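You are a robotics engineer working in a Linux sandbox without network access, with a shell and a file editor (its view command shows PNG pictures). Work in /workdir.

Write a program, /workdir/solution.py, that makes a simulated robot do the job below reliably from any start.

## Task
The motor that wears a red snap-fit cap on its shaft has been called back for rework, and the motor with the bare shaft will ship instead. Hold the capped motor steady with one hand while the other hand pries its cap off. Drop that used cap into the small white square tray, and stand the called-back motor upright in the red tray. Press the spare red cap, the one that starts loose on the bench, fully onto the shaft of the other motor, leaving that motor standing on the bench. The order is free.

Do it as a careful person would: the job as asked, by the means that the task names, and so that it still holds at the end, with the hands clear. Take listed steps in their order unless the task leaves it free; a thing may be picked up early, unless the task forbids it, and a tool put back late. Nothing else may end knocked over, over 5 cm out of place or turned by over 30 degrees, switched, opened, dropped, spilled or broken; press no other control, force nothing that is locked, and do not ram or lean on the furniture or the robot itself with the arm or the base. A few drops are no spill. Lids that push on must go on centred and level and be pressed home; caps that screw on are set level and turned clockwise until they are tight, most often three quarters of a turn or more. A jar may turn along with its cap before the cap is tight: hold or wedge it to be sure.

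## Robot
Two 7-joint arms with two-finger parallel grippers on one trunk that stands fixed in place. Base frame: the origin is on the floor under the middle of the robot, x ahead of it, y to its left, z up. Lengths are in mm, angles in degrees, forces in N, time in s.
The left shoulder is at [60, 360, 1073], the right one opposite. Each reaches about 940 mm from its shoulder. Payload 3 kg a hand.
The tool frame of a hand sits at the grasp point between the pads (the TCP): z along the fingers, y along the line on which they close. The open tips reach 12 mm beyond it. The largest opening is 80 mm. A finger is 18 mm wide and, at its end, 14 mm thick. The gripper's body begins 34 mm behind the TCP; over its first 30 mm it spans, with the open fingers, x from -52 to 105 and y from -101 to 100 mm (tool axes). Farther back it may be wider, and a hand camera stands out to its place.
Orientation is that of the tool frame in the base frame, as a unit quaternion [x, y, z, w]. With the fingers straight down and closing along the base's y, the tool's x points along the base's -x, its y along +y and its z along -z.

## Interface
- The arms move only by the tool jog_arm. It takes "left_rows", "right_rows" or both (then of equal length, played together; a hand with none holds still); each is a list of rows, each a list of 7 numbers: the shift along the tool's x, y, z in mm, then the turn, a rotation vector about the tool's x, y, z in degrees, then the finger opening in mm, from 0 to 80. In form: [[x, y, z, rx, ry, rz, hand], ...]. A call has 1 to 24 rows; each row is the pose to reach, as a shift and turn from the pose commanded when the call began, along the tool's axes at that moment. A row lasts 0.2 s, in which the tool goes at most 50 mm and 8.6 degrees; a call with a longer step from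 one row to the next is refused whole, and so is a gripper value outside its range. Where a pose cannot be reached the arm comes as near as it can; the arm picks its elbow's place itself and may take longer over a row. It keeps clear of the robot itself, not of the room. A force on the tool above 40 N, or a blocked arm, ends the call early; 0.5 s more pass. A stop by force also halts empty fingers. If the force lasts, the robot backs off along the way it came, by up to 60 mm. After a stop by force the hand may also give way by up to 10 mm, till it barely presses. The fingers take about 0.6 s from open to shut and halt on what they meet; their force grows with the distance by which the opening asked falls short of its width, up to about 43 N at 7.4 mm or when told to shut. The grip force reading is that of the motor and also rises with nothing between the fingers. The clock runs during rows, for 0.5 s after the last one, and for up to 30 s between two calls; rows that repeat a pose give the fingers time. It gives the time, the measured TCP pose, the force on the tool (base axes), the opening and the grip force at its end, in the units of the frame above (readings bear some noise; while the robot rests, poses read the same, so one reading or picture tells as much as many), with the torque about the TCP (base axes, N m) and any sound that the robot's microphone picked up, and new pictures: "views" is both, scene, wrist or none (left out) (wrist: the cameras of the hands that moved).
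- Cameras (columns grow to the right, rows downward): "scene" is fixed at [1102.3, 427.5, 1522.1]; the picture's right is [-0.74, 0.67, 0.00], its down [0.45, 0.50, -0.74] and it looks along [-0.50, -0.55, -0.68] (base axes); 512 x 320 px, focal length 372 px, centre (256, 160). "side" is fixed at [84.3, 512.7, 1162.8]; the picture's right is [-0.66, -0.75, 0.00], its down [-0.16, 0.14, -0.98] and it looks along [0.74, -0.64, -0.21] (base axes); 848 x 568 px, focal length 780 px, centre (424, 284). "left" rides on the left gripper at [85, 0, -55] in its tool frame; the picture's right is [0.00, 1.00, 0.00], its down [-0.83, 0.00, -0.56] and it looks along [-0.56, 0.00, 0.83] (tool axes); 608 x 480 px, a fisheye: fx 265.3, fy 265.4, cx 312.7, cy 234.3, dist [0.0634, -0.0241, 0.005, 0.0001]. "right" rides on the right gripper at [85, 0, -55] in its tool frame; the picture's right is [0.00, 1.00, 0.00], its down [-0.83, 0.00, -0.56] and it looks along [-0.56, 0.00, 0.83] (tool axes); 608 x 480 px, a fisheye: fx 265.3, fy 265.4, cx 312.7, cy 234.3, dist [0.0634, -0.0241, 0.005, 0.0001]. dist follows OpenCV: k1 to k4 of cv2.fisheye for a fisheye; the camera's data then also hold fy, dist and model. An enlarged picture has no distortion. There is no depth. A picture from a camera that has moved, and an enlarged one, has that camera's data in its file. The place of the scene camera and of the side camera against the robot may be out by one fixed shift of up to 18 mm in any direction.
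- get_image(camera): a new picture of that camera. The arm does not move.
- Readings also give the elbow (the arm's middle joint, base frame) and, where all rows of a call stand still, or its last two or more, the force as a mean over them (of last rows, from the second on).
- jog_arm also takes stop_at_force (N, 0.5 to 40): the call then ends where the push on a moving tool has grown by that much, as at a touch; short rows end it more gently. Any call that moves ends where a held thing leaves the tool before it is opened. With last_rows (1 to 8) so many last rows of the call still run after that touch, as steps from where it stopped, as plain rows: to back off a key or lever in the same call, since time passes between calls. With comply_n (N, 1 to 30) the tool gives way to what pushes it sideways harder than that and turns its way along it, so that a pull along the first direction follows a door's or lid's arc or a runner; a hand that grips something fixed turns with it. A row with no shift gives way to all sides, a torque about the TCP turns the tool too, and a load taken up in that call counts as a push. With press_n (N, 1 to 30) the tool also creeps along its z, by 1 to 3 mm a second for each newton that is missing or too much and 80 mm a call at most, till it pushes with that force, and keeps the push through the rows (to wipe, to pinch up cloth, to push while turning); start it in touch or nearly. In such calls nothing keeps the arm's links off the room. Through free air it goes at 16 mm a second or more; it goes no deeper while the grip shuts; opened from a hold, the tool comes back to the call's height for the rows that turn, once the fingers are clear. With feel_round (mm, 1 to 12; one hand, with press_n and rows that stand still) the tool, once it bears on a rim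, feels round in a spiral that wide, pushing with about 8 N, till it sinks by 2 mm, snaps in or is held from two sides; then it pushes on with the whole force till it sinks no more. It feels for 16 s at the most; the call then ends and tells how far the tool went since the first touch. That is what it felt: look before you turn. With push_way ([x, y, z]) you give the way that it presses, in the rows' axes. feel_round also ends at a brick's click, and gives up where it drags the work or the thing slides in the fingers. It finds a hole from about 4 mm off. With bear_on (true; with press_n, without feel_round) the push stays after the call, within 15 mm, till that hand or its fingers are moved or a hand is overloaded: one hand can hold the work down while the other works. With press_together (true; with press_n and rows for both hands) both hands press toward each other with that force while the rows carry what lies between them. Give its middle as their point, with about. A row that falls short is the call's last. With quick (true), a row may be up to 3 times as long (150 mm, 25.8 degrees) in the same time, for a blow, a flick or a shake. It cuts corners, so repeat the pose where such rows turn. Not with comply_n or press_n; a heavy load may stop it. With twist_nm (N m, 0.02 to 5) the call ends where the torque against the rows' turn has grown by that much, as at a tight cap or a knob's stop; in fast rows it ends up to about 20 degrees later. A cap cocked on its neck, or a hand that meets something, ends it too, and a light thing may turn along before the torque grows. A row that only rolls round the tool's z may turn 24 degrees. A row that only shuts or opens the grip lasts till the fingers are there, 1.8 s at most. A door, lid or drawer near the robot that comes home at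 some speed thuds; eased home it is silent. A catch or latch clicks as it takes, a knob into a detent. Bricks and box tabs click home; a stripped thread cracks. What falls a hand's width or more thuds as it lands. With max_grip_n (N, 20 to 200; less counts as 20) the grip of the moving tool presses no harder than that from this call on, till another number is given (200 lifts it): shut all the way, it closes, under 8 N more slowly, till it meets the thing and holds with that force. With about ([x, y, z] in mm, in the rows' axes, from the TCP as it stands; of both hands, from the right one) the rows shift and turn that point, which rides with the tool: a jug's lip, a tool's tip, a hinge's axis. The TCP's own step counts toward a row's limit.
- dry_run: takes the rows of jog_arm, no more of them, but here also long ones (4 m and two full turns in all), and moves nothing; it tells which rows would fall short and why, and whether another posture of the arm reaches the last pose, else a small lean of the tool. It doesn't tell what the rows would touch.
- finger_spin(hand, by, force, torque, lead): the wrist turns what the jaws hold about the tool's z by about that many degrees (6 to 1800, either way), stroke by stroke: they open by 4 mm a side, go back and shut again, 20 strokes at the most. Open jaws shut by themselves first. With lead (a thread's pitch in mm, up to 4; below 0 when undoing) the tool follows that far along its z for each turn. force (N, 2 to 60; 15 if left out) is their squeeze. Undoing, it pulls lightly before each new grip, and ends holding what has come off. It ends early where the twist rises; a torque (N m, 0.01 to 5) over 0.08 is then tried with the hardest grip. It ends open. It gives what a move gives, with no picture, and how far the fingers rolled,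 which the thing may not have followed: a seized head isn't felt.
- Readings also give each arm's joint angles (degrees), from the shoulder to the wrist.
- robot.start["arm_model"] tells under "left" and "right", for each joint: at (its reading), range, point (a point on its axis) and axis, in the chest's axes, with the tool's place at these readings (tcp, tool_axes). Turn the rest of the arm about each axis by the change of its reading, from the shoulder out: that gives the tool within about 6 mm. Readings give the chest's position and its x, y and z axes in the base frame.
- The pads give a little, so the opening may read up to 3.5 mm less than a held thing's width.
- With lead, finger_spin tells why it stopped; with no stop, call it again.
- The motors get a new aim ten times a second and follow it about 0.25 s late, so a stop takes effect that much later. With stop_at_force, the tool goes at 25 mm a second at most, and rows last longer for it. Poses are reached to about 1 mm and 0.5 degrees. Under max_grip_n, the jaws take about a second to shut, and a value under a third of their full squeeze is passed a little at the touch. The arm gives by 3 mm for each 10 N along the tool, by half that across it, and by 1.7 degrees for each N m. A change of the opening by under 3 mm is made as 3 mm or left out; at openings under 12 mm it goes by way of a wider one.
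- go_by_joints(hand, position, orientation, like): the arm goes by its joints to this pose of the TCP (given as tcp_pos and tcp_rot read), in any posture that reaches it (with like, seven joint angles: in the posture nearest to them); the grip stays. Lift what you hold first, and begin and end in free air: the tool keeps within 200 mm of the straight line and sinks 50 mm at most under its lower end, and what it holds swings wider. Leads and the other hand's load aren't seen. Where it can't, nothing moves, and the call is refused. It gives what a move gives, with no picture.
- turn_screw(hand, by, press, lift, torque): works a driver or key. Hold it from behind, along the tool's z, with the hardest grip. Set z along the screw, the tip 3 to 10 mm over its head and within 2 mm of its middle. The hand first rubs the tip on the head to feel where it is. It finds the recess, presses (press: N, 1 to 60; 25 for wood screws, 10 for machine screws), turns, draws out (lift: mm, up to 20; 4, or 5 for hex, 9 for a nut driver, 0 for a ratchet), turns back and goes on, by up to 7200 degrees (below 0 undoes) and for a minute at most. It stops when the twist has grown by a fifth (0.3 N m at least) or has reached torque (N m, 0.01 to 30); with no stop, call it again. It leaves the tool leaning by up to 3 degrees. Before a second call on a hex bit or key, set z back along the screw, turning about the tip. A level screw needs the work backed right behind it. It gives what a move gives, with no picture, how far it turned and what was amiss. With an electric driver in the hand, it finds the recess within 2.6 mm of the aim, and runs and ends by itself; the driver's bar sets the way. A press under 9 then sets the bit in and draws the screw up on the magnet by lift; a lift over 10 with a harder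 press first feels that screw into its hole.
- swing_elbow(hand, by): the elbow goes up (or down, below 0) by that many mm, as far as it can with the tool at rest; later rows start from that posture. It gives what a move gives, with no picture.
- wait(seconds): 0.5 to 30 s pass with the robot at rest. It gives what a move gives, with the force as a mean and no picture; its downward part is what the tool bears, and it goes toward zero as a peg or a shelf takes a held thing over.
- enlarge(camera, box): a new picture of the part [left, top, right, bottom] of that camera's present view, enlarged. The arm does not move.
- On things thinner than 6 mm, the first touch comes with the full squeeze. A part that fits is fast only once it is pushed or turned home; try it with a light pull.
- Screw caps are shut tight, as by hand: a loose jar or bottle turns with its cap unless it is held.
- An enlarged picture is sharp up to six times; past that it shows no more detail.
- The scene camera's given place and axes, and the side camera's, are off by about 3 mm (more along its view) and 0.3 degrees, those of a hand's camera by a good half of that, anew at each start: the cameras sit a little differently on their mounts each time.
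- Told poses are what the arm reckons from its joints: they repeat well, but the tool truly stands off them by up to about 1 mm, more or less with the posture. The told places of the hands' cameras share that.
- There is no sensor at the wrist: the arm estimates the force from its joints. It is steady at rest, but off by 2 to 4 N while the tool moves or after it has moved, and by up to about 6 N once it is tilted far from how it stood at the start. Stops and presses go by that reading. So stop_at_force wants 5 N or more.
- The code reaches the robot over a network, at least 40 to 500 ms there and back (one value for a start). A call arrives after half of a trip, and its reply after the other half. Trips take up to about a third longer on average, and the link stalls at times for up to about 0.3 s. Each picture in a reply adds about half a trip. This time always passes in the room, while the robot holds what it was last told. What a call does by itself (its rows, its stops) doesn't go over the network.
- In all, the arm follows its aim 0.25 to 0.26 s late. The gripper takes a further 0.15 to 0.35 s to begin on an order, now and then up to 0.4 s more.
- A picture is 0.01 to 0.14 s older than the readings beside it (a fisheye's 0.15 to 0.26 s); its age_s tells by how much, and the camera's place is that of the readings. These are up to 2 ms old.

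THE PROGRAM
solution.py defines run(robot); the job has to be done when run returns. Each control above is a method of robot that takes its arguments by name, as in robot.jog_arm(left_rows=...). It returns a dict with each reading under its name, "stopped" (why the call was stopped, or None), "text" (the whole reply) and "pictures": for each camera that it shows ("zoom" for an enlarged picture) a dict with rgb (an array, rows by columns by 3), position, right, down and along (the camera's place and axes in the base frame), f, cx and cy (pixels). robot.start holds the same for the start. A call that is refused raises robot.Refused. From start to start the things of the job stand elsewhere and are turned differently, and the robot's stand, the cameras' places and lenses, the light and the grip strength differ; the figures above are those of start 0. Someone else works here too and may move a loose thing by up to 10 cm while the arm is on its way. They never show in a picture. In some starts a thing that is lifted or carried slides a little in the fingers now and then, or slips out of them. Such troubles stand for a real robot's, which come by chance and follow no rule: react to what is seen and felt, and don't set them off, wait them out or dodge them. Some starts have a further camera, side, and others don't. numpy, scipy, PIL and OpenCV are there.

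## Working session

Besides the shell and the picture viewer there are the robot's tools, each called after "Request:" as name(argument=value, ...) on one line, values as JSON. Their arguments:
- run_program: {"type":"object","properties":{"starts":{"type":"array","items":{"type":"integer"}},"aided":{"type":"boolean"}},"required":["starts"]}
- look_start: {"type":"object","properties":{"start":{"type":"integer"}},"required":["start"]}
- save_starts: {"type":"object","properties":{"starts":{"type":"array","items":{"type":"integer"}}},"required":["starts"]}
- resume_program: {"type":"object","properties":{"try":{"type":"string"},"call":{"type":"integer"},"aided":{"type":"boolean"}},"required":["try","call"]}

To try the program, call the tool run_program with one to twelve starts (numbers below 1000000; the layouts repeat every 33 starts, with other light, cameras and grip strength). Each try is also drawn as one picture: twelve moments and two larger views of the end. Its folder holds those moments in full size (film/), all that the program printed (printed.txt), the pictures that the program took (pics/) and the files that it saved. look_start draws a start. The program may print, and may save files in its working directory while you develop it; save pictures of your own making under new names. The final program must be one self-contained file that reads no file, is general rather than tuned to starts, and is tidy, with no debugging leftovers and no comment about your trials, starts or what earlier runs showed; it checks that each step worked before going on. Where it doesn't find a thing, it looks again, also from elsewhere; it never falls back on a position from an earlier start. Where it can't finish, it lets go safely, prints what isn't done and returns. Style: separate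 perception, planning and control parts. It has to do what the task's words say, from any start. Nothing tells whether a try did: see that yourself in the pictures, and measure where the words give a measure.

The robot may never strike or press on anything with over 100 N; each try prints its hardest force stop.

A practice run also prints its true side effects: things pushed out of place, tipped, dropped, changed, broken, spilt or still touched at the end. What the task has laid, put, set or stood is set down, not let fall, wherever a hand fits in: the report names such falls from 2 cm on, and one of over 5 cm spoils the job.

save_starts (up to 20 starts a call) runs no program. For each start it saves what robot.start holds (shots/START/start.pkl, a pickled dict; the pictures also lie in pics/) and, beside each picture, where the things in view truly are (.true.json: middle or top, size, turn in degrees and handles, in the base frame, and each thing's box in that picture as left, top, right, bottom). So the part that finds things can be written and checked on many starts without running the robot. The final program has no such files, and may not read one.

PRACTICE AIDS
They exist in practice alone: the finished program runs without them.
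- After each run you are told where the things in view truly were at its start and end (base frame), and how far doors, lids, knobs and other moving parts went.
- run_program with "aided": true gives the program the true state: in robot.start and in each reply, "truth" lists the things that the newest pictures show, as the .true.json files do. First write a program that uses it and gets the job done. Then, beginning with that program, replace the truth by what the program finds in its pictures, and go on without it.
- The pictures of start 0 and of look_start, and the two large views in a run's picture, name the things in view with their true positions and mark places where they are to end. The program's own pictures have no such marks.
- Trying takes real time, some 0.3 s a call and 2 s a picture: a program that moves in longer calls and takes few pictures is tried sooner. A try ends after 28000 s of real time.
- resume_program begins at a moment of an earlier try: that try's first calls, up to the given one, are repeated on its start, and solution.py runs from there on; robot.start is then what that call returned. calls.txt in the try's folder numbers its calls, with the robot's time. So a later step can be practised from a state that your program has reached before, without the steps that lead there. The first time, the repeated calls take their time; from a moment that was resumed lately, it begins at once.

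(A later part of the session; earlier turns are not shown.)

View /workdir/pics/m.png

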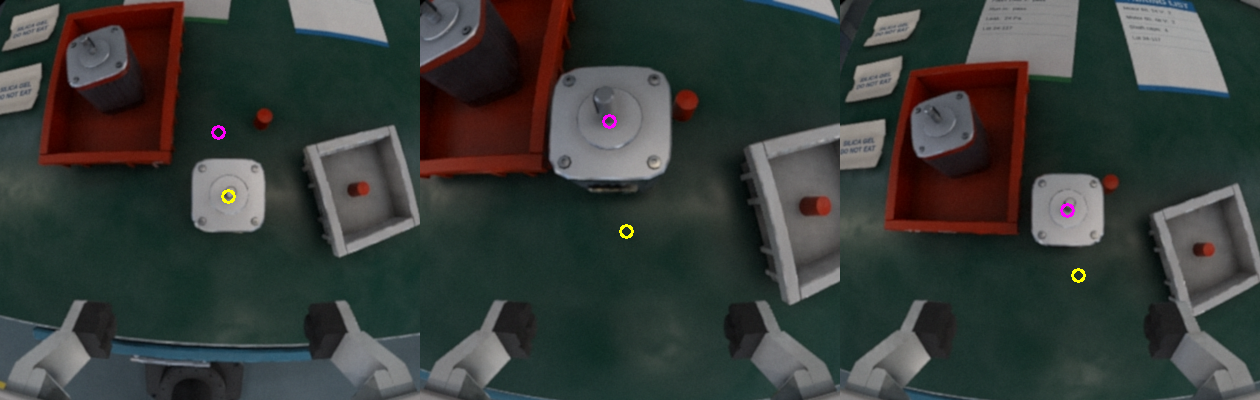

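Request:
run_program(starts=[213,214,215,216,217,218])

```text
start 213: the program ran to its end; ended at 587 s after 291 calls; force stops 0; side effects: none; picture: runs/040_start213/film.png
truly, at the start (base frame, mm): finished motor middle [712.0, 261.0, 852.0], turned 76.0 degrees; shaft cap middle [713.0, 261.0, 914.0], turned 76.0 degrees; white counting cup middle [906.0, -300.0, 830.0], turned -103.0 degrees; red rework tray top [843.0, 96.0, 814.0], turned -63.0 degrees; finished motor middle [678.0, -108.0, 852.0], turned -116.0 degrees; motor shaft middle [677.0, -108.0, 910.0], turned to -0.0 degrees (shut 0.0, open 360.0); shaft cap middle [860.0, -56.0, 822.0], turned 93.0 degrees; front carton flap middle [718.0, -554.0, 1004.0], turned to 119.3 degrees (shut 0.0, open 150.0)
truly, at the end (base frame, mm): finished motor middle [845.0, 96.0, 856.0], turned -63.0 degrees; shaft cap middle [926.0, -323.0, 822.0], turned -157.0 degrees; white counting cup middle [906.0, -300.0, 830.0], turned -103.0 degrees; red rework tray top [843.0, 96.0, 814.0], turned -63.0 degrees; finished motor middle [678.0, -108.0, 852.0], turned -115.0 degrees; front carton flap middle [718.0, -554.0, 1004.0], turned to 119.3 degrees (shut 0.0, open 150.0)
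truly, parts that move: motor shaft turns from 0 (shut) to 360 (open) degrees: -0 at the start, -0.5 to -0 on the way, -0 at the end; front carton flap turns from 0 (shut) to 150 (open) degrees: 119.3 at the start, 119.3 to 119.3 on the way, 119.3 at the end; back carton flap turns from 0 (shut) to 150 (open) degrees: 148 at the start, 148 to 148 on the way, 148 at the end; blow-off box blow button slides from 0 (shut) to 4 (open) mm: -0 at the start, -0 to -0 on the way, -0 at the end; packing bench left drawer slides from 0 (shut) to 340 (open) mm: 0 at the start, 0 to 0 on the way, 0 at the end; blow-off box power switch turns from 0 (shut) to 90 (open) degrees: 0 at the start, 0 to 0 on the way, 0 at the end; front carton flap turns from 0 (shut) to 150 (open) degrees: 119.3 at the start, 119.3 to 119.3 on the way, 119.3 at the end; front carton flap turns from 0 (shut) to 150 (open) degrees: 119.1 at the start, 119.1 to 119.1 on the way, 119.1 at the end
Setback: stopped in row 9 (right hand): the held thing left the tool; the commanded pose is now the measured one
Setback: found no way to bring the called-back motor to its place
Setback: the called-back motor did not come to rest where it should
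Setback: lost sight of the called-back motor
Setback: stopped in row 1 (right hand): the held thing left the tool; the commanded pose is now the measured one
The job is done.

start 214: the program ran to its end; ended at 287 s after 140 calls; force stops 0; side effects: none; picture: runs/040_start214/film.png
truly, at the start (base frame, mm): finished motor middle [562.0, 415.0, 850.0], turned -156.0 degrees; shaft cap middle [562.0, 416.0, 912.0], turned -156.0 degrees; white counting cup middle [577.0, 75.0, 828.0], turned -77.0 degrees; red rework tray top [828.0, 410.0, 812.0], turned 176.0 degrees; finished motor middle [783.0, 121.0, 850.0], turned -159.0 degrees; front carton flap middle [572.0, -233.0, 1002.0], turned to 120.1 degrees (shut 0.0, open 150.0); motor shaft middle [783.0, 122.0, 908.0], turned to 0.0 degrees (shut 0.0, open 360.0); back carton flap middle [726.0, -244.0, 1000.0], turned to 126.4 degrees (shut 0.0, open 150.0); shipping carton middle [648.0, -238.0, 891.0], turned -94.0 degrees; shaft cap middle [775.0, 243.0, 821.0], turned 86.0 degrees
truly, at the end (base frame, mm): finished motor middle [827.0, 408.0, 854.0], turned 86.0 degrees; shaft cap middle [567.0, 72.0, 820.0], turned -123.0 degrees; white counting cup middle [577.0, 75.0, 828.0], turned -77.0 degrees; red rework tray top [828.0, 410.0, 812.0], turned 176.0 degrees; finished motor middle [783.0, 121.0, 850.0], turned -159.0 degrees; motor carton middle [537.0, -631.0, 846.0], turned -94.0 degrees; passed stamp middle [550.0, -472.0, 845.0], turned -94.0 degrees; motor carton middle [657.0, -640.0, 846.0], turned -94.0 degrees; fragile stamp middle [639.0, -479.0, 845.0], turned -94.0 degrees; front carton flap middle [572.0, -233.0, 1002.0], turned to 120.1 degrees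 (shut 0.0, open 150.0)
truly, parts that move: front carton flap turns from 0 (shut) to 150 (open) degrees: 120.1 at the start, 120.1 to 145.9 on the way, 120.1 at the end; motor shaft turns from 0 (shut) to 360 (open) degrees: 0 at the start, -0.3 to 0 on the way, 0 at the end; back carton flap turns from 0 (shut) to 150 (open) degrees: 126.4 at the start, 126.4 to 126.4 on the way, 126.4 at the end; front carton flap turns from 0 (shut) to 150 (open) degrees: 120.1 at the start, 120.1 to 120.1 on the way, 120.1 at the end; front carton flap turns from 0 (shut) to 150 (open) degrees: 145.9 at the start, 145.9 to 145.9 on the way, 145.9 at the end; packing bench left drawer slides from 0 (shut) to 340 (open) mm: 65.1 at the start, 65.1 to 65.1 on the way, 65.1 at the end; back carton flap turns from 0 (shut) to 150 (open) degrees: 126.4 at the start, 126.4 to 126.4 on the way, 126.4 at the end; back carton flap turns from 0 (shut) to 150 (open) degrees: 121.5 at the start, 121.5 to 121.5 on the way, 121.5 at the end
The job is done.

start 215: the program ran to its end; ended at 314 s after 142 calls; force stops 0; side effects: none; picture: runs/040_start215/film.png
truly, at the start (base frame, mm): finished motor middle [399.0, 611.0, 842.0], turned 105.0 degrees; shaft cap middle [400.0, 611.0, 904.0], turned 105.0 degrees; white counting cup middle [661.0, 279.0, 820.0], turned -44.0 degrees; red rework tray top [543.0, 704.0, 842.0], turned 134.0 degrees; finished motor middle [410.0, 485.0, 842.0], turned 76.0 degrees; motor shaft middle [411.0, 485.0, 900.0], turned to 0.0 degrees (shut 0.0, open 360.0); red rework tray middle [543.0, 704.0, 824.0], turned 134.0 degrees; shaft cap middle [681.0, 533.0, 813.0], turned 133.0 degrees
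truly, at the end (base frame, mm): finished motor middle [556.0, 349.0, 842.0], turned 84.0 degrees; shaft cap middle [652.0, 244.0, 817.0], turned 74.0 degrees; white counting cup middle [661.0, 279.0, 820.0], turned -44.0 degrees; red rework tray top [543.0, 704.0, 842.0], turned 134.0 degrees; finished motor middle [410.0, 485.0, 842.0], turned 76.0 degrees; shaft cap middle [411.0, 485.0, 904.0], turned -177.0 degrees; motor shaft middle [411.0, 485.0, 900.0], turned to -0.0 degrees (shut 0.0, open 360.0); red rework tray middle [543.0, 704.0, 824.0], turned 134.0 degrees; motor shaft middle [557.0, 349.0, 900.0], turned to 0.1 degrees (shut 0.0, open 360.0)
truly, parts that move: motor shaft turns from 0 (shut) to 360 (open) degrees: 0 at the start, 0 to 0 on the way, -0 at the end; packing bench left drawer slides from 0 (shut) to 340 (open) mm: 0 at the start, 0 to 0 on the way, 0 at the end; front carton flap turns from 0 (shut) to 150 (open) degrees: 132 at the start, 132 to 132 on the way, 132 at the end; back carton flap turns from 0 (shut) to 150 (open) degrees: 135.3 at the start, 135.3 to 135.3 on the way, 135.3 at the end; blow-off box blow button slides from 0 (shut) to 4 (open) mm: -0 at the start, -0 to -0 on the way, -0 at the end; motor shaft turns from 0 (shut) to 360 (open) degrees: 0.1 at the start, 0.1 to 0.1 on the way, 0.1 at the end; motor shaft turns from 0 (shut) to 360 (open) degrees: -0 at the start, -0 to -0 on the way, -0 at the end; motor shaft turns from 0 (shut) to 360 (open) degrees: 0.1 at the start, 0.1 to 0.1 on the way, 0.1 at the end
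Setback: stopped in row 24 (left hand): the held thing left the tool; the commanded pose is now the measured one
Not done: the called-back motor has not been stood in the red tray; the red tray is not upright.

start 216: the program ran to its end; ended at 356 s after 152 calls; force stops 0; side effects: none; picture: runs/040_start216/film.png
truly, at the start (base frame, mm): finished motor middle [556.0, -407.0, 850.0], turned 154.0 degrees; shaft cap middle [557.0, -406.0, 912.0], turned 154.0 degrees; white counting cup middle [397.0, -921.0, 828.0], turned 43.0 degrees; red rework tray top [701.0, -535.0, 812.0], turned 140.0 degrees; finished motor middle [400.0, -527.0, 850.0], turned -88.0 degrees; motor shaft middle [399.0, -527.0, 908.0], turned to -0.0 degrees (shut 0.0, open 360.0); shaft cap middle [562.0, -640.0, 820.0], turned 50.0 degrees; packing bench left drawer middle [545.0, -485.0, 697.0], slid to 29.1 (shut 0.0, open 340.0)
truly, at the end (base frame, mm): finished motor middle [699.0, -534.0, 854.0], turned 51.0 degrees; shaft cap middle [404.0, -916.0, 824.0], turned -140.0 degrees; white counting cup middle [397.0, -921.0, 828.0], turned 43.0 degrees; red rework tray top [700.0, -535.0, 812.0], turned 141.0 degrees; finished motor middle [401.0, -527.0, 850.0], turned -88.0 degrees; shaft cap middle [400.0, -527.0, 912.0], turned 103.0 degrees; motor shaft middle [400.0, -527.0, 908.0], turned to -0.0 degrees (shut 0.0, open 360.0); motor shaft middle [700.0, -535.0, 912.0], turned to 0.0 degrees (shut 0.0, open 360.0); front carton flap middle [122.0, -913.0, 1001.0], turned to 121.0 degrees (shut 0.0, open 150.0)
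truly, parts that move: motor shaft turns from 0 (shut) to 360 (open) degrees: -0 at the start, -0 to -0 on the way, -0 at the end; packing bench left drawer slides from 0 (shut) to 340 (open) mm: 29.1 at the start, 29.1 to 29.1 on the way, 29.1 at the end; back carton flap turns from 0 (shut) to 150 (open) degrees: 135.3 at the start, 135.3 to 135.3 on the way, 135.3 at the end; front carton flap turns from 0 (shut) to 150 (open) degrees: 143.1 at the start, 143.1 to 143.1 on the way, 143.1 at the end; front carton flap turns from 0 (shut) to 150 (open) degrees: 121 at the start, 121 to 121 on the way, 121 at the end; back carton flap turns from 0 (shut) to 150 (open) degrees: 135.3 at the start, 135.3 to 135.3 on the way, 135.3 at the end; back carton flap turns from 0 (shut) to 150 (open) degrees: 141.8 at the start, 141.8 to 141.8 on the way, 141.8 at the end; motor shaft turns from 0 (shut) to 360 (open) degrees: -0 at the start, -0 to -0 on the way, -0 at the end
The job is done.

start 217: the program ran to its end; ended at 314 s after 135 calls; force stops 0; side effects: none; picture: runs/040_start217/film.png
truly, at the start (base frame, mm): finished motor middle [682.0, 211.0, 850.0], turned 60.0 degrees; shaft cap middle [683.0, 210.0, 912.0], turned 60.0 degrees; white counting cup middle [890.0, -264.0, 828.0], turned -147.0 degrees; red rework tray top [871.0, 136.0, 812.0], turned -177.0 degrees; finished motor middle [721.0, -237.0, 850.0], turned 52.0 degrees; motor shaft middle [722.0, -238.0, 908.0], turned to -0.0 degrees (shut 0.0, open 360.0); front carton flap middle [688.0, -532.0, 996.0], turned to 135.3 degrees (shut 0.0, open 150.0); red rework tray middle [871.0, 136.0, 830.0], turned -177.0 degrees; desiccant sachet middle [883.0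, 307.0, 812.0]; shipping carton middle [770.0, -529.0, 890.0], turned -87.0 degrees; back carton flap middle [850.0, -525.0, 999.0], turned to 129.3 degrees (shut 0.0, open 150.0)
truly, at the end (base frame, mm): finished motor middle [846.0, 135.0, 854.0], turned 17.0 degrees; shaft cap middle [877.0, -278.0, 820.0], turned 36.0 degrees; white counting cup middle [890.0, -264.0, 828.0], turned -147.0 degrees; red rework tray top [871.0, 136.0, 812.0], turned -177.0 degrees; finished motor middle [721.0, -237.0, 850.0], turned 53.0 degrees; front carton flap middle [688.0, -532.0, 996.0], turned to 135.3 degrees (shut 0.0, open 150.0)
truly, parts that move: motor shaft turns from 0 (shut) to 360 (open) degrees: -0 at the start, -0.2 to -0 on the way, -0 at the end; front carton flap turns from 0 (shut) to 150 (open) degrees: 135.3 at the start, 135.3 to 135.3 on the way, 135.3 at the end; back carton flap turns from 0 (shut) to 150 (open) degrees: 129.3 at the start, 129.3 to 129.3 on the way, 129.3 at the end; packing bench left drawer slides from 0 (shut) to 340 (open) mm: 0 at the start, 0 to 0 on the way, 0 at the end; blow-off box blow button slides from 0 (shut) to 4 (open) mm: -0 at the start, -0 to -0 on the way, -0 at the end; blow-off box power switch turns from 0 (shut) to 90 (open) degrees: 0 at the start, 0 to 0 on the way, 0 at the end; front carton flap turns from 0 (shut) to 150 (open) degrees: 135.3 at the start, 135.3 to 135.3 on the way, 135.3 at the end; front carton flap turns from 0 (shut) to 150 (open) degrees: 121.4 at the start, 121.4 to 121.4 on the way, 121.4 at the end
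The job is done.

start 218: the program ran to its end; ended at 349 s after 149 calls; force stops 0; side effects: none; picture: runs/040_start218/film.png
truly, at the start (base frame, mm): finished motor middle [751.0, 237.0, 842.0], turned 63.0 degrees; shaft cap middle [752.0, 237.0, 904.0], turned 63.0 degrees; white counting cup middle [604.0, -406.0, 820.0], turned -101.0 degrees; red rework tray top [890.0, 46.0, 804.0], turned 177.0 degrees; finished motor middle [649.0, -244.0, 842.0], turned -24.0 degrees; motor shaft middle [648.0, -245.0, 900.0], turned to -0.0 degrees (shut 0.0, open 360.0); front carton flap middle [639.0, -600.0, 989.0], turned to 135.3 degrees (shut 0.0, open 150.0); blow-off box blow button middle [823.0, 510.0, 854.0], slid to -0.0 (shut 0.0, open 4.0); desiccant sachet middle [920.0, 215.0, 805.0]
truly, at the end (base frame, mm): finished motor middle [864.0, 47.0, 846.0], turned 12.0 degrees; shaft cap middle [596.0, -410.0, 812.0], turned 54.0 degrees; white counting cup middle [604.0, -406.0, 820.0], turned -101.0 degrees; red rework tray top [890.0, 46.0, 804.0], turned 177.0 degrees; finished motor middle [649.0, -244.0, 842.0], turned -24.0 degrees; front carton flap middle [639.0, -600.0, 989.0], turned to 135.3 degrees (shut 0.0, open 150.0); shipping carton middle [720.0, -605.0, 883.0], turned -93.0 degrees
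truly, parts that move: motor shaft turns from 0 (shut) to 360 (open) degrees: -0 at the start, -0 to -0 on the way, -0 at the end; front carton flap turns from 0 (shut) to 150 (open) degrees: 135.3 at the start, 135.3 to 135.3 on the way, 135.3 at the end; blow-off box blow button slides from 0 (shut) to 4 (open) mm: -0 at the start, -0 to -0 on the way, -0 at the end; back carton flap turns from 0 (shut) to 150 (open) degrees: 145.3 at the start, 145.3 to 145.3 on the way, 145.3 at the end; packing bench left drawer slides from 0 (shut) to 340 (open) mm: 0 at the start, 0 to 0 on the way, 0 at the end; blow-off box power switch turns from 0 (shut) to 90 (open) degrees: 0 at the start, 0 to 0 on the way, 0 at the end; front carton flap turns from 0 (shut) to 150 (open) degrees: 135.3 at the start, 135.3 to 135.3 on the way, 135.3 at the end; front carton flap turns from 0 (shut) to 150 (open) degrees: 143.4 at the start, 143.4 to 143.4 on the way, 143.4 at the end
The job is done.
```

View /workdir/runs/040_start213/film.png

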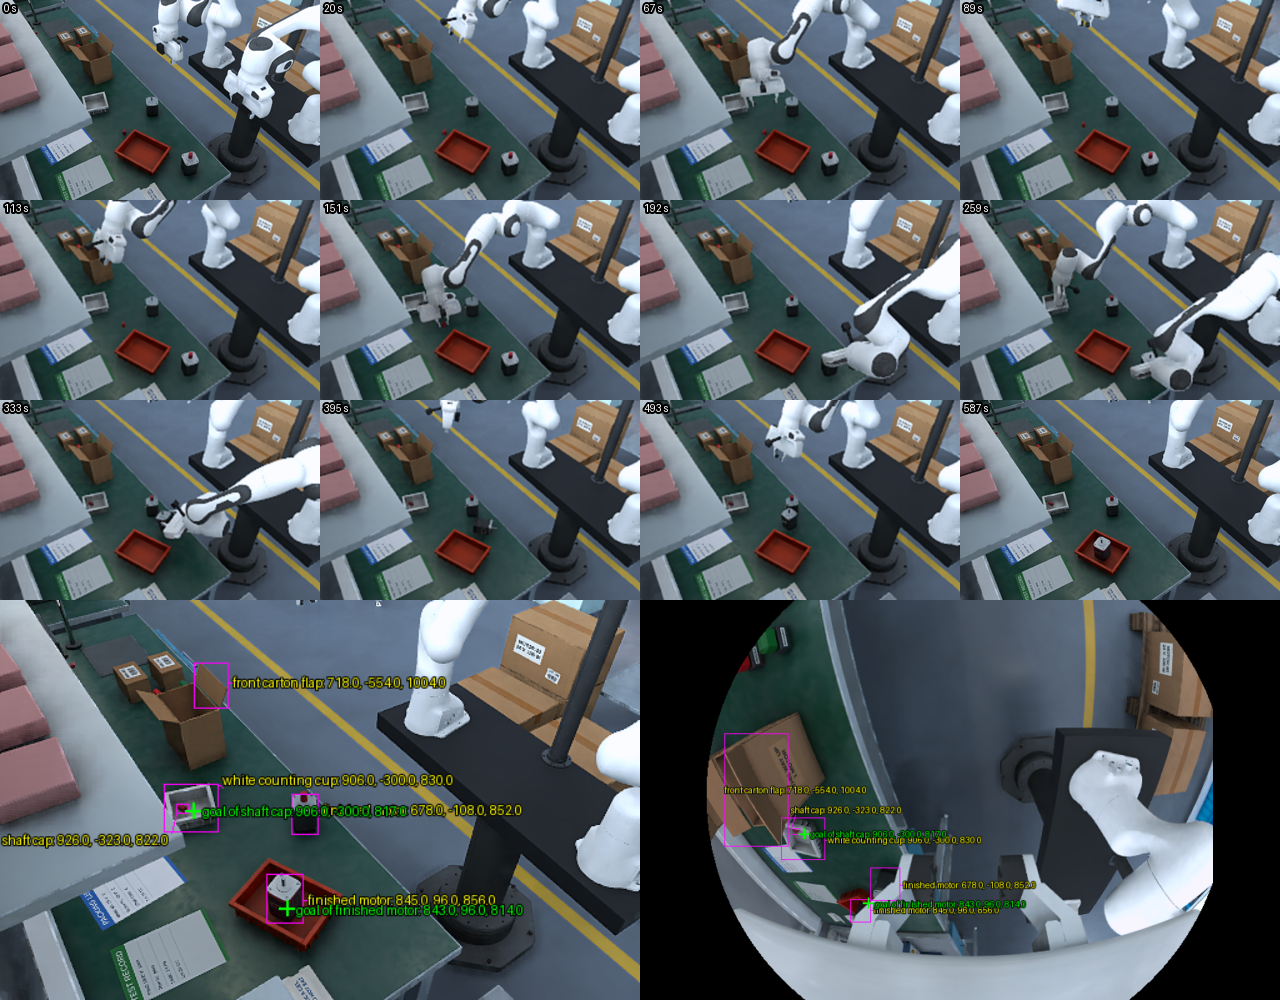

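```bash
cd /workdir && awk '$2>95 && $2<330 {printf "%s:%d:%s ", $1,$2,substr($4,1,3)}' runs/040_start213/calls.txt; echo; ls runs/040_start213/pics | grep png | sed 's/.png//' | tr '\n' ' '
```

```text
44:95:go_ 45:98:go_ 46:99:go_ 47:100:wai 48:100:get 49:103:go_ 50:106:go_ 51:107:wai 52:107:get 53:108:go_ 54:109:wai 55:109:get 56:112:go_ 57:113:wai 58:113:get 59:115:go_ 60:116:wai 61:116:get 62:118:go_ 63:119:wai 64:119:get 65:134:go_ 66:136:go_ 67:139:go_ 68:140:wai 69:141:get 70:143:jog 71:143:get 72:143:enl 73:144:jog 74:149:jog 75:150:jog 76:157:jog 77:157:get 78:161:jog 79:161:get 80:161:enl 81:162:jog 82:162:get 83:163:enl 84:164:jog 85:168:jog 86:169:jog 87:170:jog 88:172:jog 89:173:jog 90:174:jog 91:175:jog 92:178:jog 93:181:go_ 94:184:go_ 95:188:go_ 96:191:go_ 97:192:wai 98:192:get 99:194:jog 100:194:get 101:194:enl 102:195:jog 103:200:jog 104:202:jog 105:205:go_ 106:208:go_ 107:209:go_ 108:210:wai 109:210:get 110:212:jog 111:212:get 112:212:enl 113:213:jog 114:218:jog 115:220:jog 116:223:jog 117:246:jog 118:251:jog 119:255:jog 120:256:get 121:259:jog 122:259:get 123:260:jog 124:263:jog 125:265:jog 126:267:jog 127:270:go_ 128:273:go_ 129:276:go_ 130:277:jog 131:280:jog 132:282:go_ 133:283:wai 134:283:get 135:285:jog 136:286:get 137:286:enl 138:287:jog 139:292:jog 140:294:jog 141:302:jog 142:302:get 143:305:jog 144:305:get 145:313:jog 146:313:get 
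000_left 000_right 000_scene 000_side 001_left 002_right 003_scene 004_side 012_left 018_right 021_right 025_right 028_right 032_right 039_right 041_right 042_zoom 060_left 065_right 068_right 072_right 075_right 079_right 085_right 088_right 089_zoom 095_right 098_right 099_zoom 101_right 102_zoom 120_left 122_left 123_zoom 132_right 134_right 135_zoom 145_right 148_right 161_left 163_left 164_zoom 170_left 172_left 175_left 179_left 182_left 185_left 195_left 199_right 203_right 206_right 209_right 212_right 219_left 221_left 229_left 233_right 236_right 239_right 242_right 245_right 249_right 251_right 252_zoom 266_left 270_right 273_right 276_right 280_right 283_right 289_left 292_left 293_zoom 298_left 300_left 312_left 316_right 319_right 322_right 325_right 329_right 
```

```bash
cd /workdir && awk '$1>139 && $1<165' runs/040_start213/calls.txt | cut -c1-100 | tr '\n' ';'; python - <<'E'
import cv2,numpy as np,json
ims=[]
for n in ('170_left','172_left','175_left','179_left','182_left','185_left','195_left','219_left'):
    f=f'/workdir/runs/040_start213/pics/{n}'
    j=json.load(open(f+'.json')); print(n,np.round(j['position']),np.round(j['along'],2))
    im=cv2.imread(f+'.png')[40:440,150:470].copy(); cv2.putText(im,n,(5,20),0,.7,(0,255,255),2); ims.append(im)
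cv2.imwrite('/workdir/pics/m.png',np.vstack([np.hstack(ims[:4]),np.hstack(ims[4:])]))
E
```

```text
140 294.1 s jog_arm;141 302.0 s jog_arm;142 302.1 s get_image;143 305.5 s jog_arm;144 305.5 s get_image;145 313.4 s jog_arm;146 313.4 s get_image;147 332.8 s jog_arm;148 335.3 s jog_arm;149 335.4 s get_image;150 341.1 s jog_arm;151 341.9 s jog_arm;152 341.9 s get_image;153 343.1 s jog_arm;154 347.8 s jog_arm;155 347.9 s get_image;156 349.6 s jog_arm;157 351.0 s jog_arm;158 353.0 s jog_arm;159 355.3 s go_by_joints;160 358.1 s go_by_joints;161 359.9 s go_by_joints;162 361.5 s go_by_joints;163 362.6 s wait;164 362.6 s get_image;170_left [ 783.  148. 1042.] [-0.01 -0.06 -1.  ]
172_left [ 831.   91. 1022.] [-0.01 -0.06 -1.  ]
175_left [ 826.  105. 1019.] [ 0.26 -0.53 -0.8 ]
179_left [ 668.   32. 1014.] [-0.07 -0.31 -0.95]
182_left [608.  97. 968.] [ 0.41 -0.38 -0.83]
185_left [608.  99. 920.] [ 0.44 -0.41 -0.8 ]
195_left [ 709.  110. 1185.] [-0.15  0.06 -0.99]
219_left [ 564.  132. 1020.] [ 0.58 -0.54 -0.6 ]
```

View /workdir/pics/m.png

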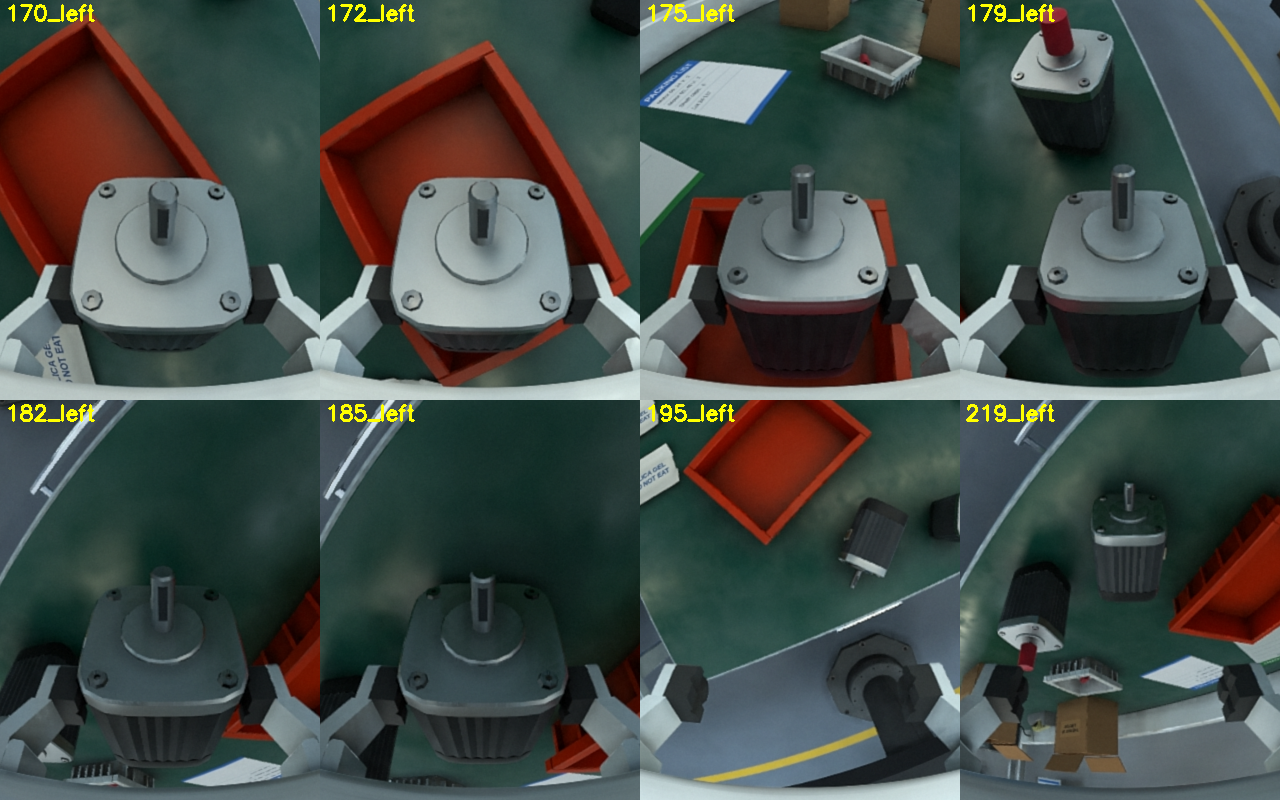

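Request:
run_program(starts=[219,220,221,222,223])

```text
start 219: the program ran to its end; ended at 361 s after 149 calls; force stops 0; side effects: none; picture: runs/041_start219/film.png
truly, at the start (base frame, mm): finished motor middle [385.0, 818.0, 840.0], turned 43.0 degrees; shaft cap middle [386.0, 818.0, 902.0], turned 43.0 degrees; white counting cup middle [730.0, 409.0, 818.0], turned -91.0 degrees; red rework tray top [541.0, 796.0, 802.0], turned -130.0 degrees; finished motor middle [337.0, 643.0, 840.0], turned -35.0 degrees; motor shaft middle [337.0, 643.0, 898.0], turned to -0.0 degrees (shut 0.0, open 360.0)
truly, at the end (base frame, mm): finished motor middle [540.0, 797.0, 844.0], turned 49.0 degrees; shaft cap middle [733.0, 416.0, 815.0], turned -9.0 degrees; white counting cup middle [730.0, 409.0, 818.0], turned -91.0 degrees; red rework tray top [541.0, 796.0, 802.0], turned -130.0 degrees; finished motor middle [338.0, 643.0, 840.0], turned -35.0 degrees; shaft cap middle [337.0, 643.0, 902.0], turned -158.0 degrees; motor shaft middle [337.0, 643.0, 898.0], turned to -0.0 degrees (shut 0.0, open 360.0); motor shaft middle [541.0, 797.0, 902.0], turned to 0.0 degrees (shut 0.0, open 360.0); red rework tray middle [541.0, 796.0, 821.0], turned -130.0 degrees
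truly, parts that move: motor shaft turns from 0 (shut) to 360 (open) degrees: -0 at the start, -0 to -0 on the way, 0 at the end; packing bench left drawer slides from 0 (shut) to 340 (open) mm: 66.3 at the start, 66.3 to 66.3 on the way, 66.3 at the end; front carton flap turns from 0 (shut) to 150 (open) degrees: 128.7 at the start, 128.7 to 128.7 on the way, 128.7 at the end; front carton flap turns from 0 (shut) to 150 (open) degrees: 128.7 at the start, 128.7 to 128.7 on the way, 128.7 at the end; back carton flap turns from 0 (shut) to 150 (open) degrees: 135.3 at the start, 135.3 to 135.3 on the way, 135.3 at the end; front carton flap turns from 0 (shut) to 150 (open) degrees: 125 at the start, 125 to 125 on the way, 125 at the end; blow-off box blow button slides from 0 (shut) to 4 (open) mm: -0 at the start, -0 to -0 on the way, -0 at the end; blow-off box power switch turns from 0 (shut) to 90 (open) degrees: 0 at the start, 0 to 0 on the way, 0 at the end
The job is done.

start 220: the program ran to its end; ended at 304 s after 132 calls; force stops 0; side effects: none; picture: runs/041_start220/film.png
truly, at the start (base frame, mm): finished motor middle [787.0, 162.0, 851.0], turned -11.0 degrees; shaft cap middle [787.0, 161.0, 913.0], turned -11.0 degrees; white counting cup middle [833.0, -271.0, 829.0], turned 61.0 degrees; red rework tray top [908.0, -11.0, 813.0], turned 73.0 degrees; finished motor middle [647.0, -191.0, 851.0], turned 172.0 degrees; motor shaft middle [647.0, -190.0, 909.0], turned to -0.0 degrees (shut 0.0, open 360.0); front carton flap middle [659.0, -629.0, 997.0], turned to 138.5 degrees (shut 0.0, open 150.0)
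truly, at the end (base frame, mm): finished motor middle [897.0, -8.0, 855.0], turned -107.0 degrees; shaft cap middle [833.0, -283.0, 821.0], turned 22.0 degrees; white counting cup middle [833.0, -271.0, 829.0], turned 61.0 degrees; red rework tray top [908.0, -11.0, 813.0], turned 73.0 degrees; finished motor middle [647.0, -191.0, 851.0], turned 172.0 degrees; front carton flap middle [659.0, -629.0, 997.0], turned to 138.5 degrees (shut 0.0, open 150.0)
truly, parts that move: motor shaft turns from 0 (shut) to 360 (open) degrees: -0 at the start, -0 to -0 on the way, -0 at the end; front carton flap turns from 0 (shut) to 150 (open) degrees: 138.5 at the start, 138.5 to 138.5 on the way, 138.5 at the end; packing bench left drawer slides from 0 (shut) to 340 (open) mm: 0 at the start, 0 to 0 on the way, 0 at the end; blow-off box blow button slides from 0 (shut) to 4 (open) mm: -0 at the start, -0 to -0 on the way, -0 at the end; blow-off box power switch turns from 0 (shut) to 90 (open) degrees: 0 at the start, 0 to 0 on the way, 0 at the end; front carton flap turns from 0 (shut) to 150 (open) degrees: 138.5 at the start, 138.5 to 138.5 on the way, 138.5 at the end; back carton flap turns from 0 (shut) to 150 (open) degrees: 135.3 at the start, 135.3 to 135.3 on the way, 135.3 at the end; front carton flap turns from 0 (shut) to 150 (open) degrees: 131.4 at the start, 131.4 to 131.4 on the way, 131.4 at the end
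The job is done.

start 221: the program ran to its end; ended at 489 s after 217 calls; force stops 0; side effects: none; picture: runs/041_start221/film.png
truly, at the start (base frame, mm): finished motor middle [838.0, 193.0, 835.0], turned -18.0 degrees; shaft cap middle [838.0, 192.0, 897.0], turned -18.0 degrees; white counting cup middle [826.0, -405.0, 813.0], turned 70.0 degrees; red rework tray top [901.0, 8.0, 797.0], turned 31.0 degrees; finished motor middle [645.0, 51.0, 835.0], turned 63.0 degrees; motor shaft middle [646.0, 51.0, 893.0], turned to -0.0 degrees (shut 0.0, open 360.0)
truly, at the end (base frame, mm): finished motor middle [879.0, -3.0, 839.0], turned 2.0 degrees; shaft cap middle [804.0, -426.0, 805.0], turned -36.0 degrees; white counting cup middle [826.0, -405.0, 813.0], turned 70.0 degrees; red rework tray top [901.0, 8.0, 797.0], turned 31.0 degrees; finished motor middle [645.0, 51.0, 835.0], turned 63.0 degrees; front carton flap middle [651.0, -621.0, 982.0], turned to 135.3 degrees (shut 0.0, open 150.0)
truly, parts that move: motor shaft turns from 0 (shut) to 360 (open) degrees: -0 at the start, -0.3 to 0.3 on the way, 0.3 at the end; front carton flap turns from 0 (shut) to 150 (open) degrees: 135.3 at the start, 135.3 to 135.3 on the way, 135.3 at the end; back carton flap turns from 0 (shut) to 150 (open) degrees: 143.2 at the start, 143.2 to 143.2 on the way, 143.2 at the end; blow-off box blow button slides from 0 (shut) to 4 (open) mm: -0 at the start, -0 to -0 on the way, -0 at the end; blow-off box power switch turns from 0 (shut) to 90 (open) degrees: 0 at the start, 0 to 0 on the way, 0 at the end; front carton flap turns from 0 (shut) to 150 (open) degrees: 135.3 at the start, 135.3 to 135.3 on the way, 135.3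 at the end; front carton flap turns from 0 (shut) to 150 (open) degrees: 120.5 at the start, 120.5 to 120.5 on the way, 120.5 at the end; packing bench left drawer slides from 0 (shut) to 340 (open) mm: 0 at the start, 0 to 0 on the way, 0 at the end
Setback: stopped in row 22 (right hand): the held thing left the tool; the commanded pose is now the measured one
Setback: stopped in row 15 (right hand): the held thing left the tool; the commanded pose is now the measured one
The job is done.

start 222: the program ran to its end; ended at 285 s after 136 calls; force stops 0; side effects: none; picture: runs/041_start222/film.png
truly, at the start (base frame, mm): finished motor middle [713.0, 123.0, 851.0], turned 33.0 degrees; shaft cap middle [713.0, 123.0, 913.0], turned 33.0 degrees; white counting cup middle [698.0, -363.0, 829.0], turned -155.0 degrees; red rework tray top [900.0, 56.0, 813.0], turned -167.0 degrees; finished motor middle [626.0, -167.0, 851.0], turned -117.0 degrees; motor shaft middle [626.0, -167.0, 909.0], turned to 0.0 degrees (shut 0.0, open 360.0); red rework tray middle [900.0, 56.0, 831.0], turned -167.0 degrees; desiccant sachet middle [918.0, 205.0, 813.0]; blow-off box blow button middle [811.0, 492.0, 863.0], slid to -0.0 (shut 0.0, open 4.0)
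truly, at the end (base frame, mm): finished motor middle [875.0, 51.0, 855.0], turned 14.0 degrees; shaft cap middle [695.0, -354.0, 821.0], turned 52.0 degrees; white counting cup middle [698.0, -363.0, 829.0], turned -155.0 degrees; red rework tray top [900.0, 56.0, 813.0], turned -167.0 degrees; finished motor middle [627.0, -167.0, 851.0], turned -117.0 degrees; front carton flap middle [669.0, -625.0, 993.0], turned to 145.6 degrees (shut 0.0, open 150.0)
truly, parts that move: motor shaft turns from 0 (shut) to 360 (open) degrees: 0 at the start, 0 to 0 on the way, -0 at the end; blow-off box blow button slides from 0 (shut) to 4 (open) mm: -0 at the start, -0 to -0 on the way, -0 at the end; front carton flap turns from 0 (shut) to 150 (open) degrees: 145.6 at the start, 145.6 to 145.6 on the way, 145.6 at the end; back carton flap turns from 0 (shut) to 150 (open) degrees: 135.3 at the start, 135.3 to 135.3 on the way, 135.3 at the end; packing bench left drawer slides from 0 (shut) to 340 (open) mm: 0 at the start, 0 to 0 on the way, 0 at the end; blow-off box power switch turns from 0 (shut) to 90 (open) degrees: 0 at the start, 0 to 0 on the way, 0 at the end; front carton flap turns from 0 (shut) to 150 (open) degrees: 145.6 at the start, 145.6 to 145.6 on the way, 145.6 at the end; front carton flap turns from 0 (shut) to 150 (open) degrees: 120.7 at the start, 120.7 to 120.7 on the way, 120.7 at the end
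The job is done.

start 223: the program ran to its end; ended at 301 s after 139 calls; force stops 0; side effects: none; picture: runs/041_start223/film.png
truly, at the start (base frame, mm): finished motor middle [756.0, 216.0, 834.0], turned -28.0 degrees; shaft cap middle [756.0, 215.0, 896.0], turned -28.0 degrees; white counting cup middle [663.0, -321.0, 812.0], turned 33.0 degrees; red rework tray top [897.0, 84.0, 796.0], turned 178.0 degrees; finished motor middle [687.0, -1.0, 834.0], turned -81.0 degrees; motor shaft middle [686.0, -1.0, 892.0], turned to -0.0 degrees (shut 0.0, open 360.0); front carton flap middle [664.0, -570.0, 978.0], turned to 142.3 degrees (shut 0.0, open 150.0); shaft cap middle [852.0, -85.0, 805.0], turned 88.0 degrees
truly, at the end (base frame, mm): finished motor middle [897.0, 84.0, 838.0], turned -91.0 degrees; shaft cap middle [657.0, -320.0, 804.0], turned 76.0 degrees; white counting cup middle [663.0, -321.0, 812.0], turned 33.0 degrees; finished motor middle [688.0, -1.0, 834.0], turned -81.0 degrees; front carton flap middle [664.0, -570.0, 978.0], turned to 142.3 degrees (shut 0.0, open 150.0)
truly, parts that move: motor shaft turns from 0 (shut) to 360 (open) degrees: -0 at the start, -0.1 to -0 on the way, -0.1 at the end; front carton flap turns from 0 (shut) to 150 (open) degrees: 142.3 at the start, 142.3 to 142.3 on the way, 142.3 at the end; back carton flap turns from 0 (shut) to 150 (open) degrees: 144.9 at the start, 144.9 to 144.9 on the way, 144.9 at the end; packing bench left drawer slides from 0 (shut) to 340 (open) mm: 0 at the start, 0 to 0 on the way, 0 at the end; blow-off box blow button slides from 0 (shut) to 4 (open) mm: -0 at the start, -0 to -0 on the way, -0 at the end; blow-off box power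 switch turns from 0 (shut) to 90 (open) degrees: 0 at the start, 0 to 0 on the way, 0 at the end; front carton flap turns from 0 (shut) to 150 (open) degrees: 142.3 at the start, 142.3 to 142.3 on the way, 142.3 at the end; front carton flap turns from 0 (shut) to 150 (open) degrees: 125.6 at the start, 125.6 to 125.6 on the way, 125.6 at the end
The job is done.
```

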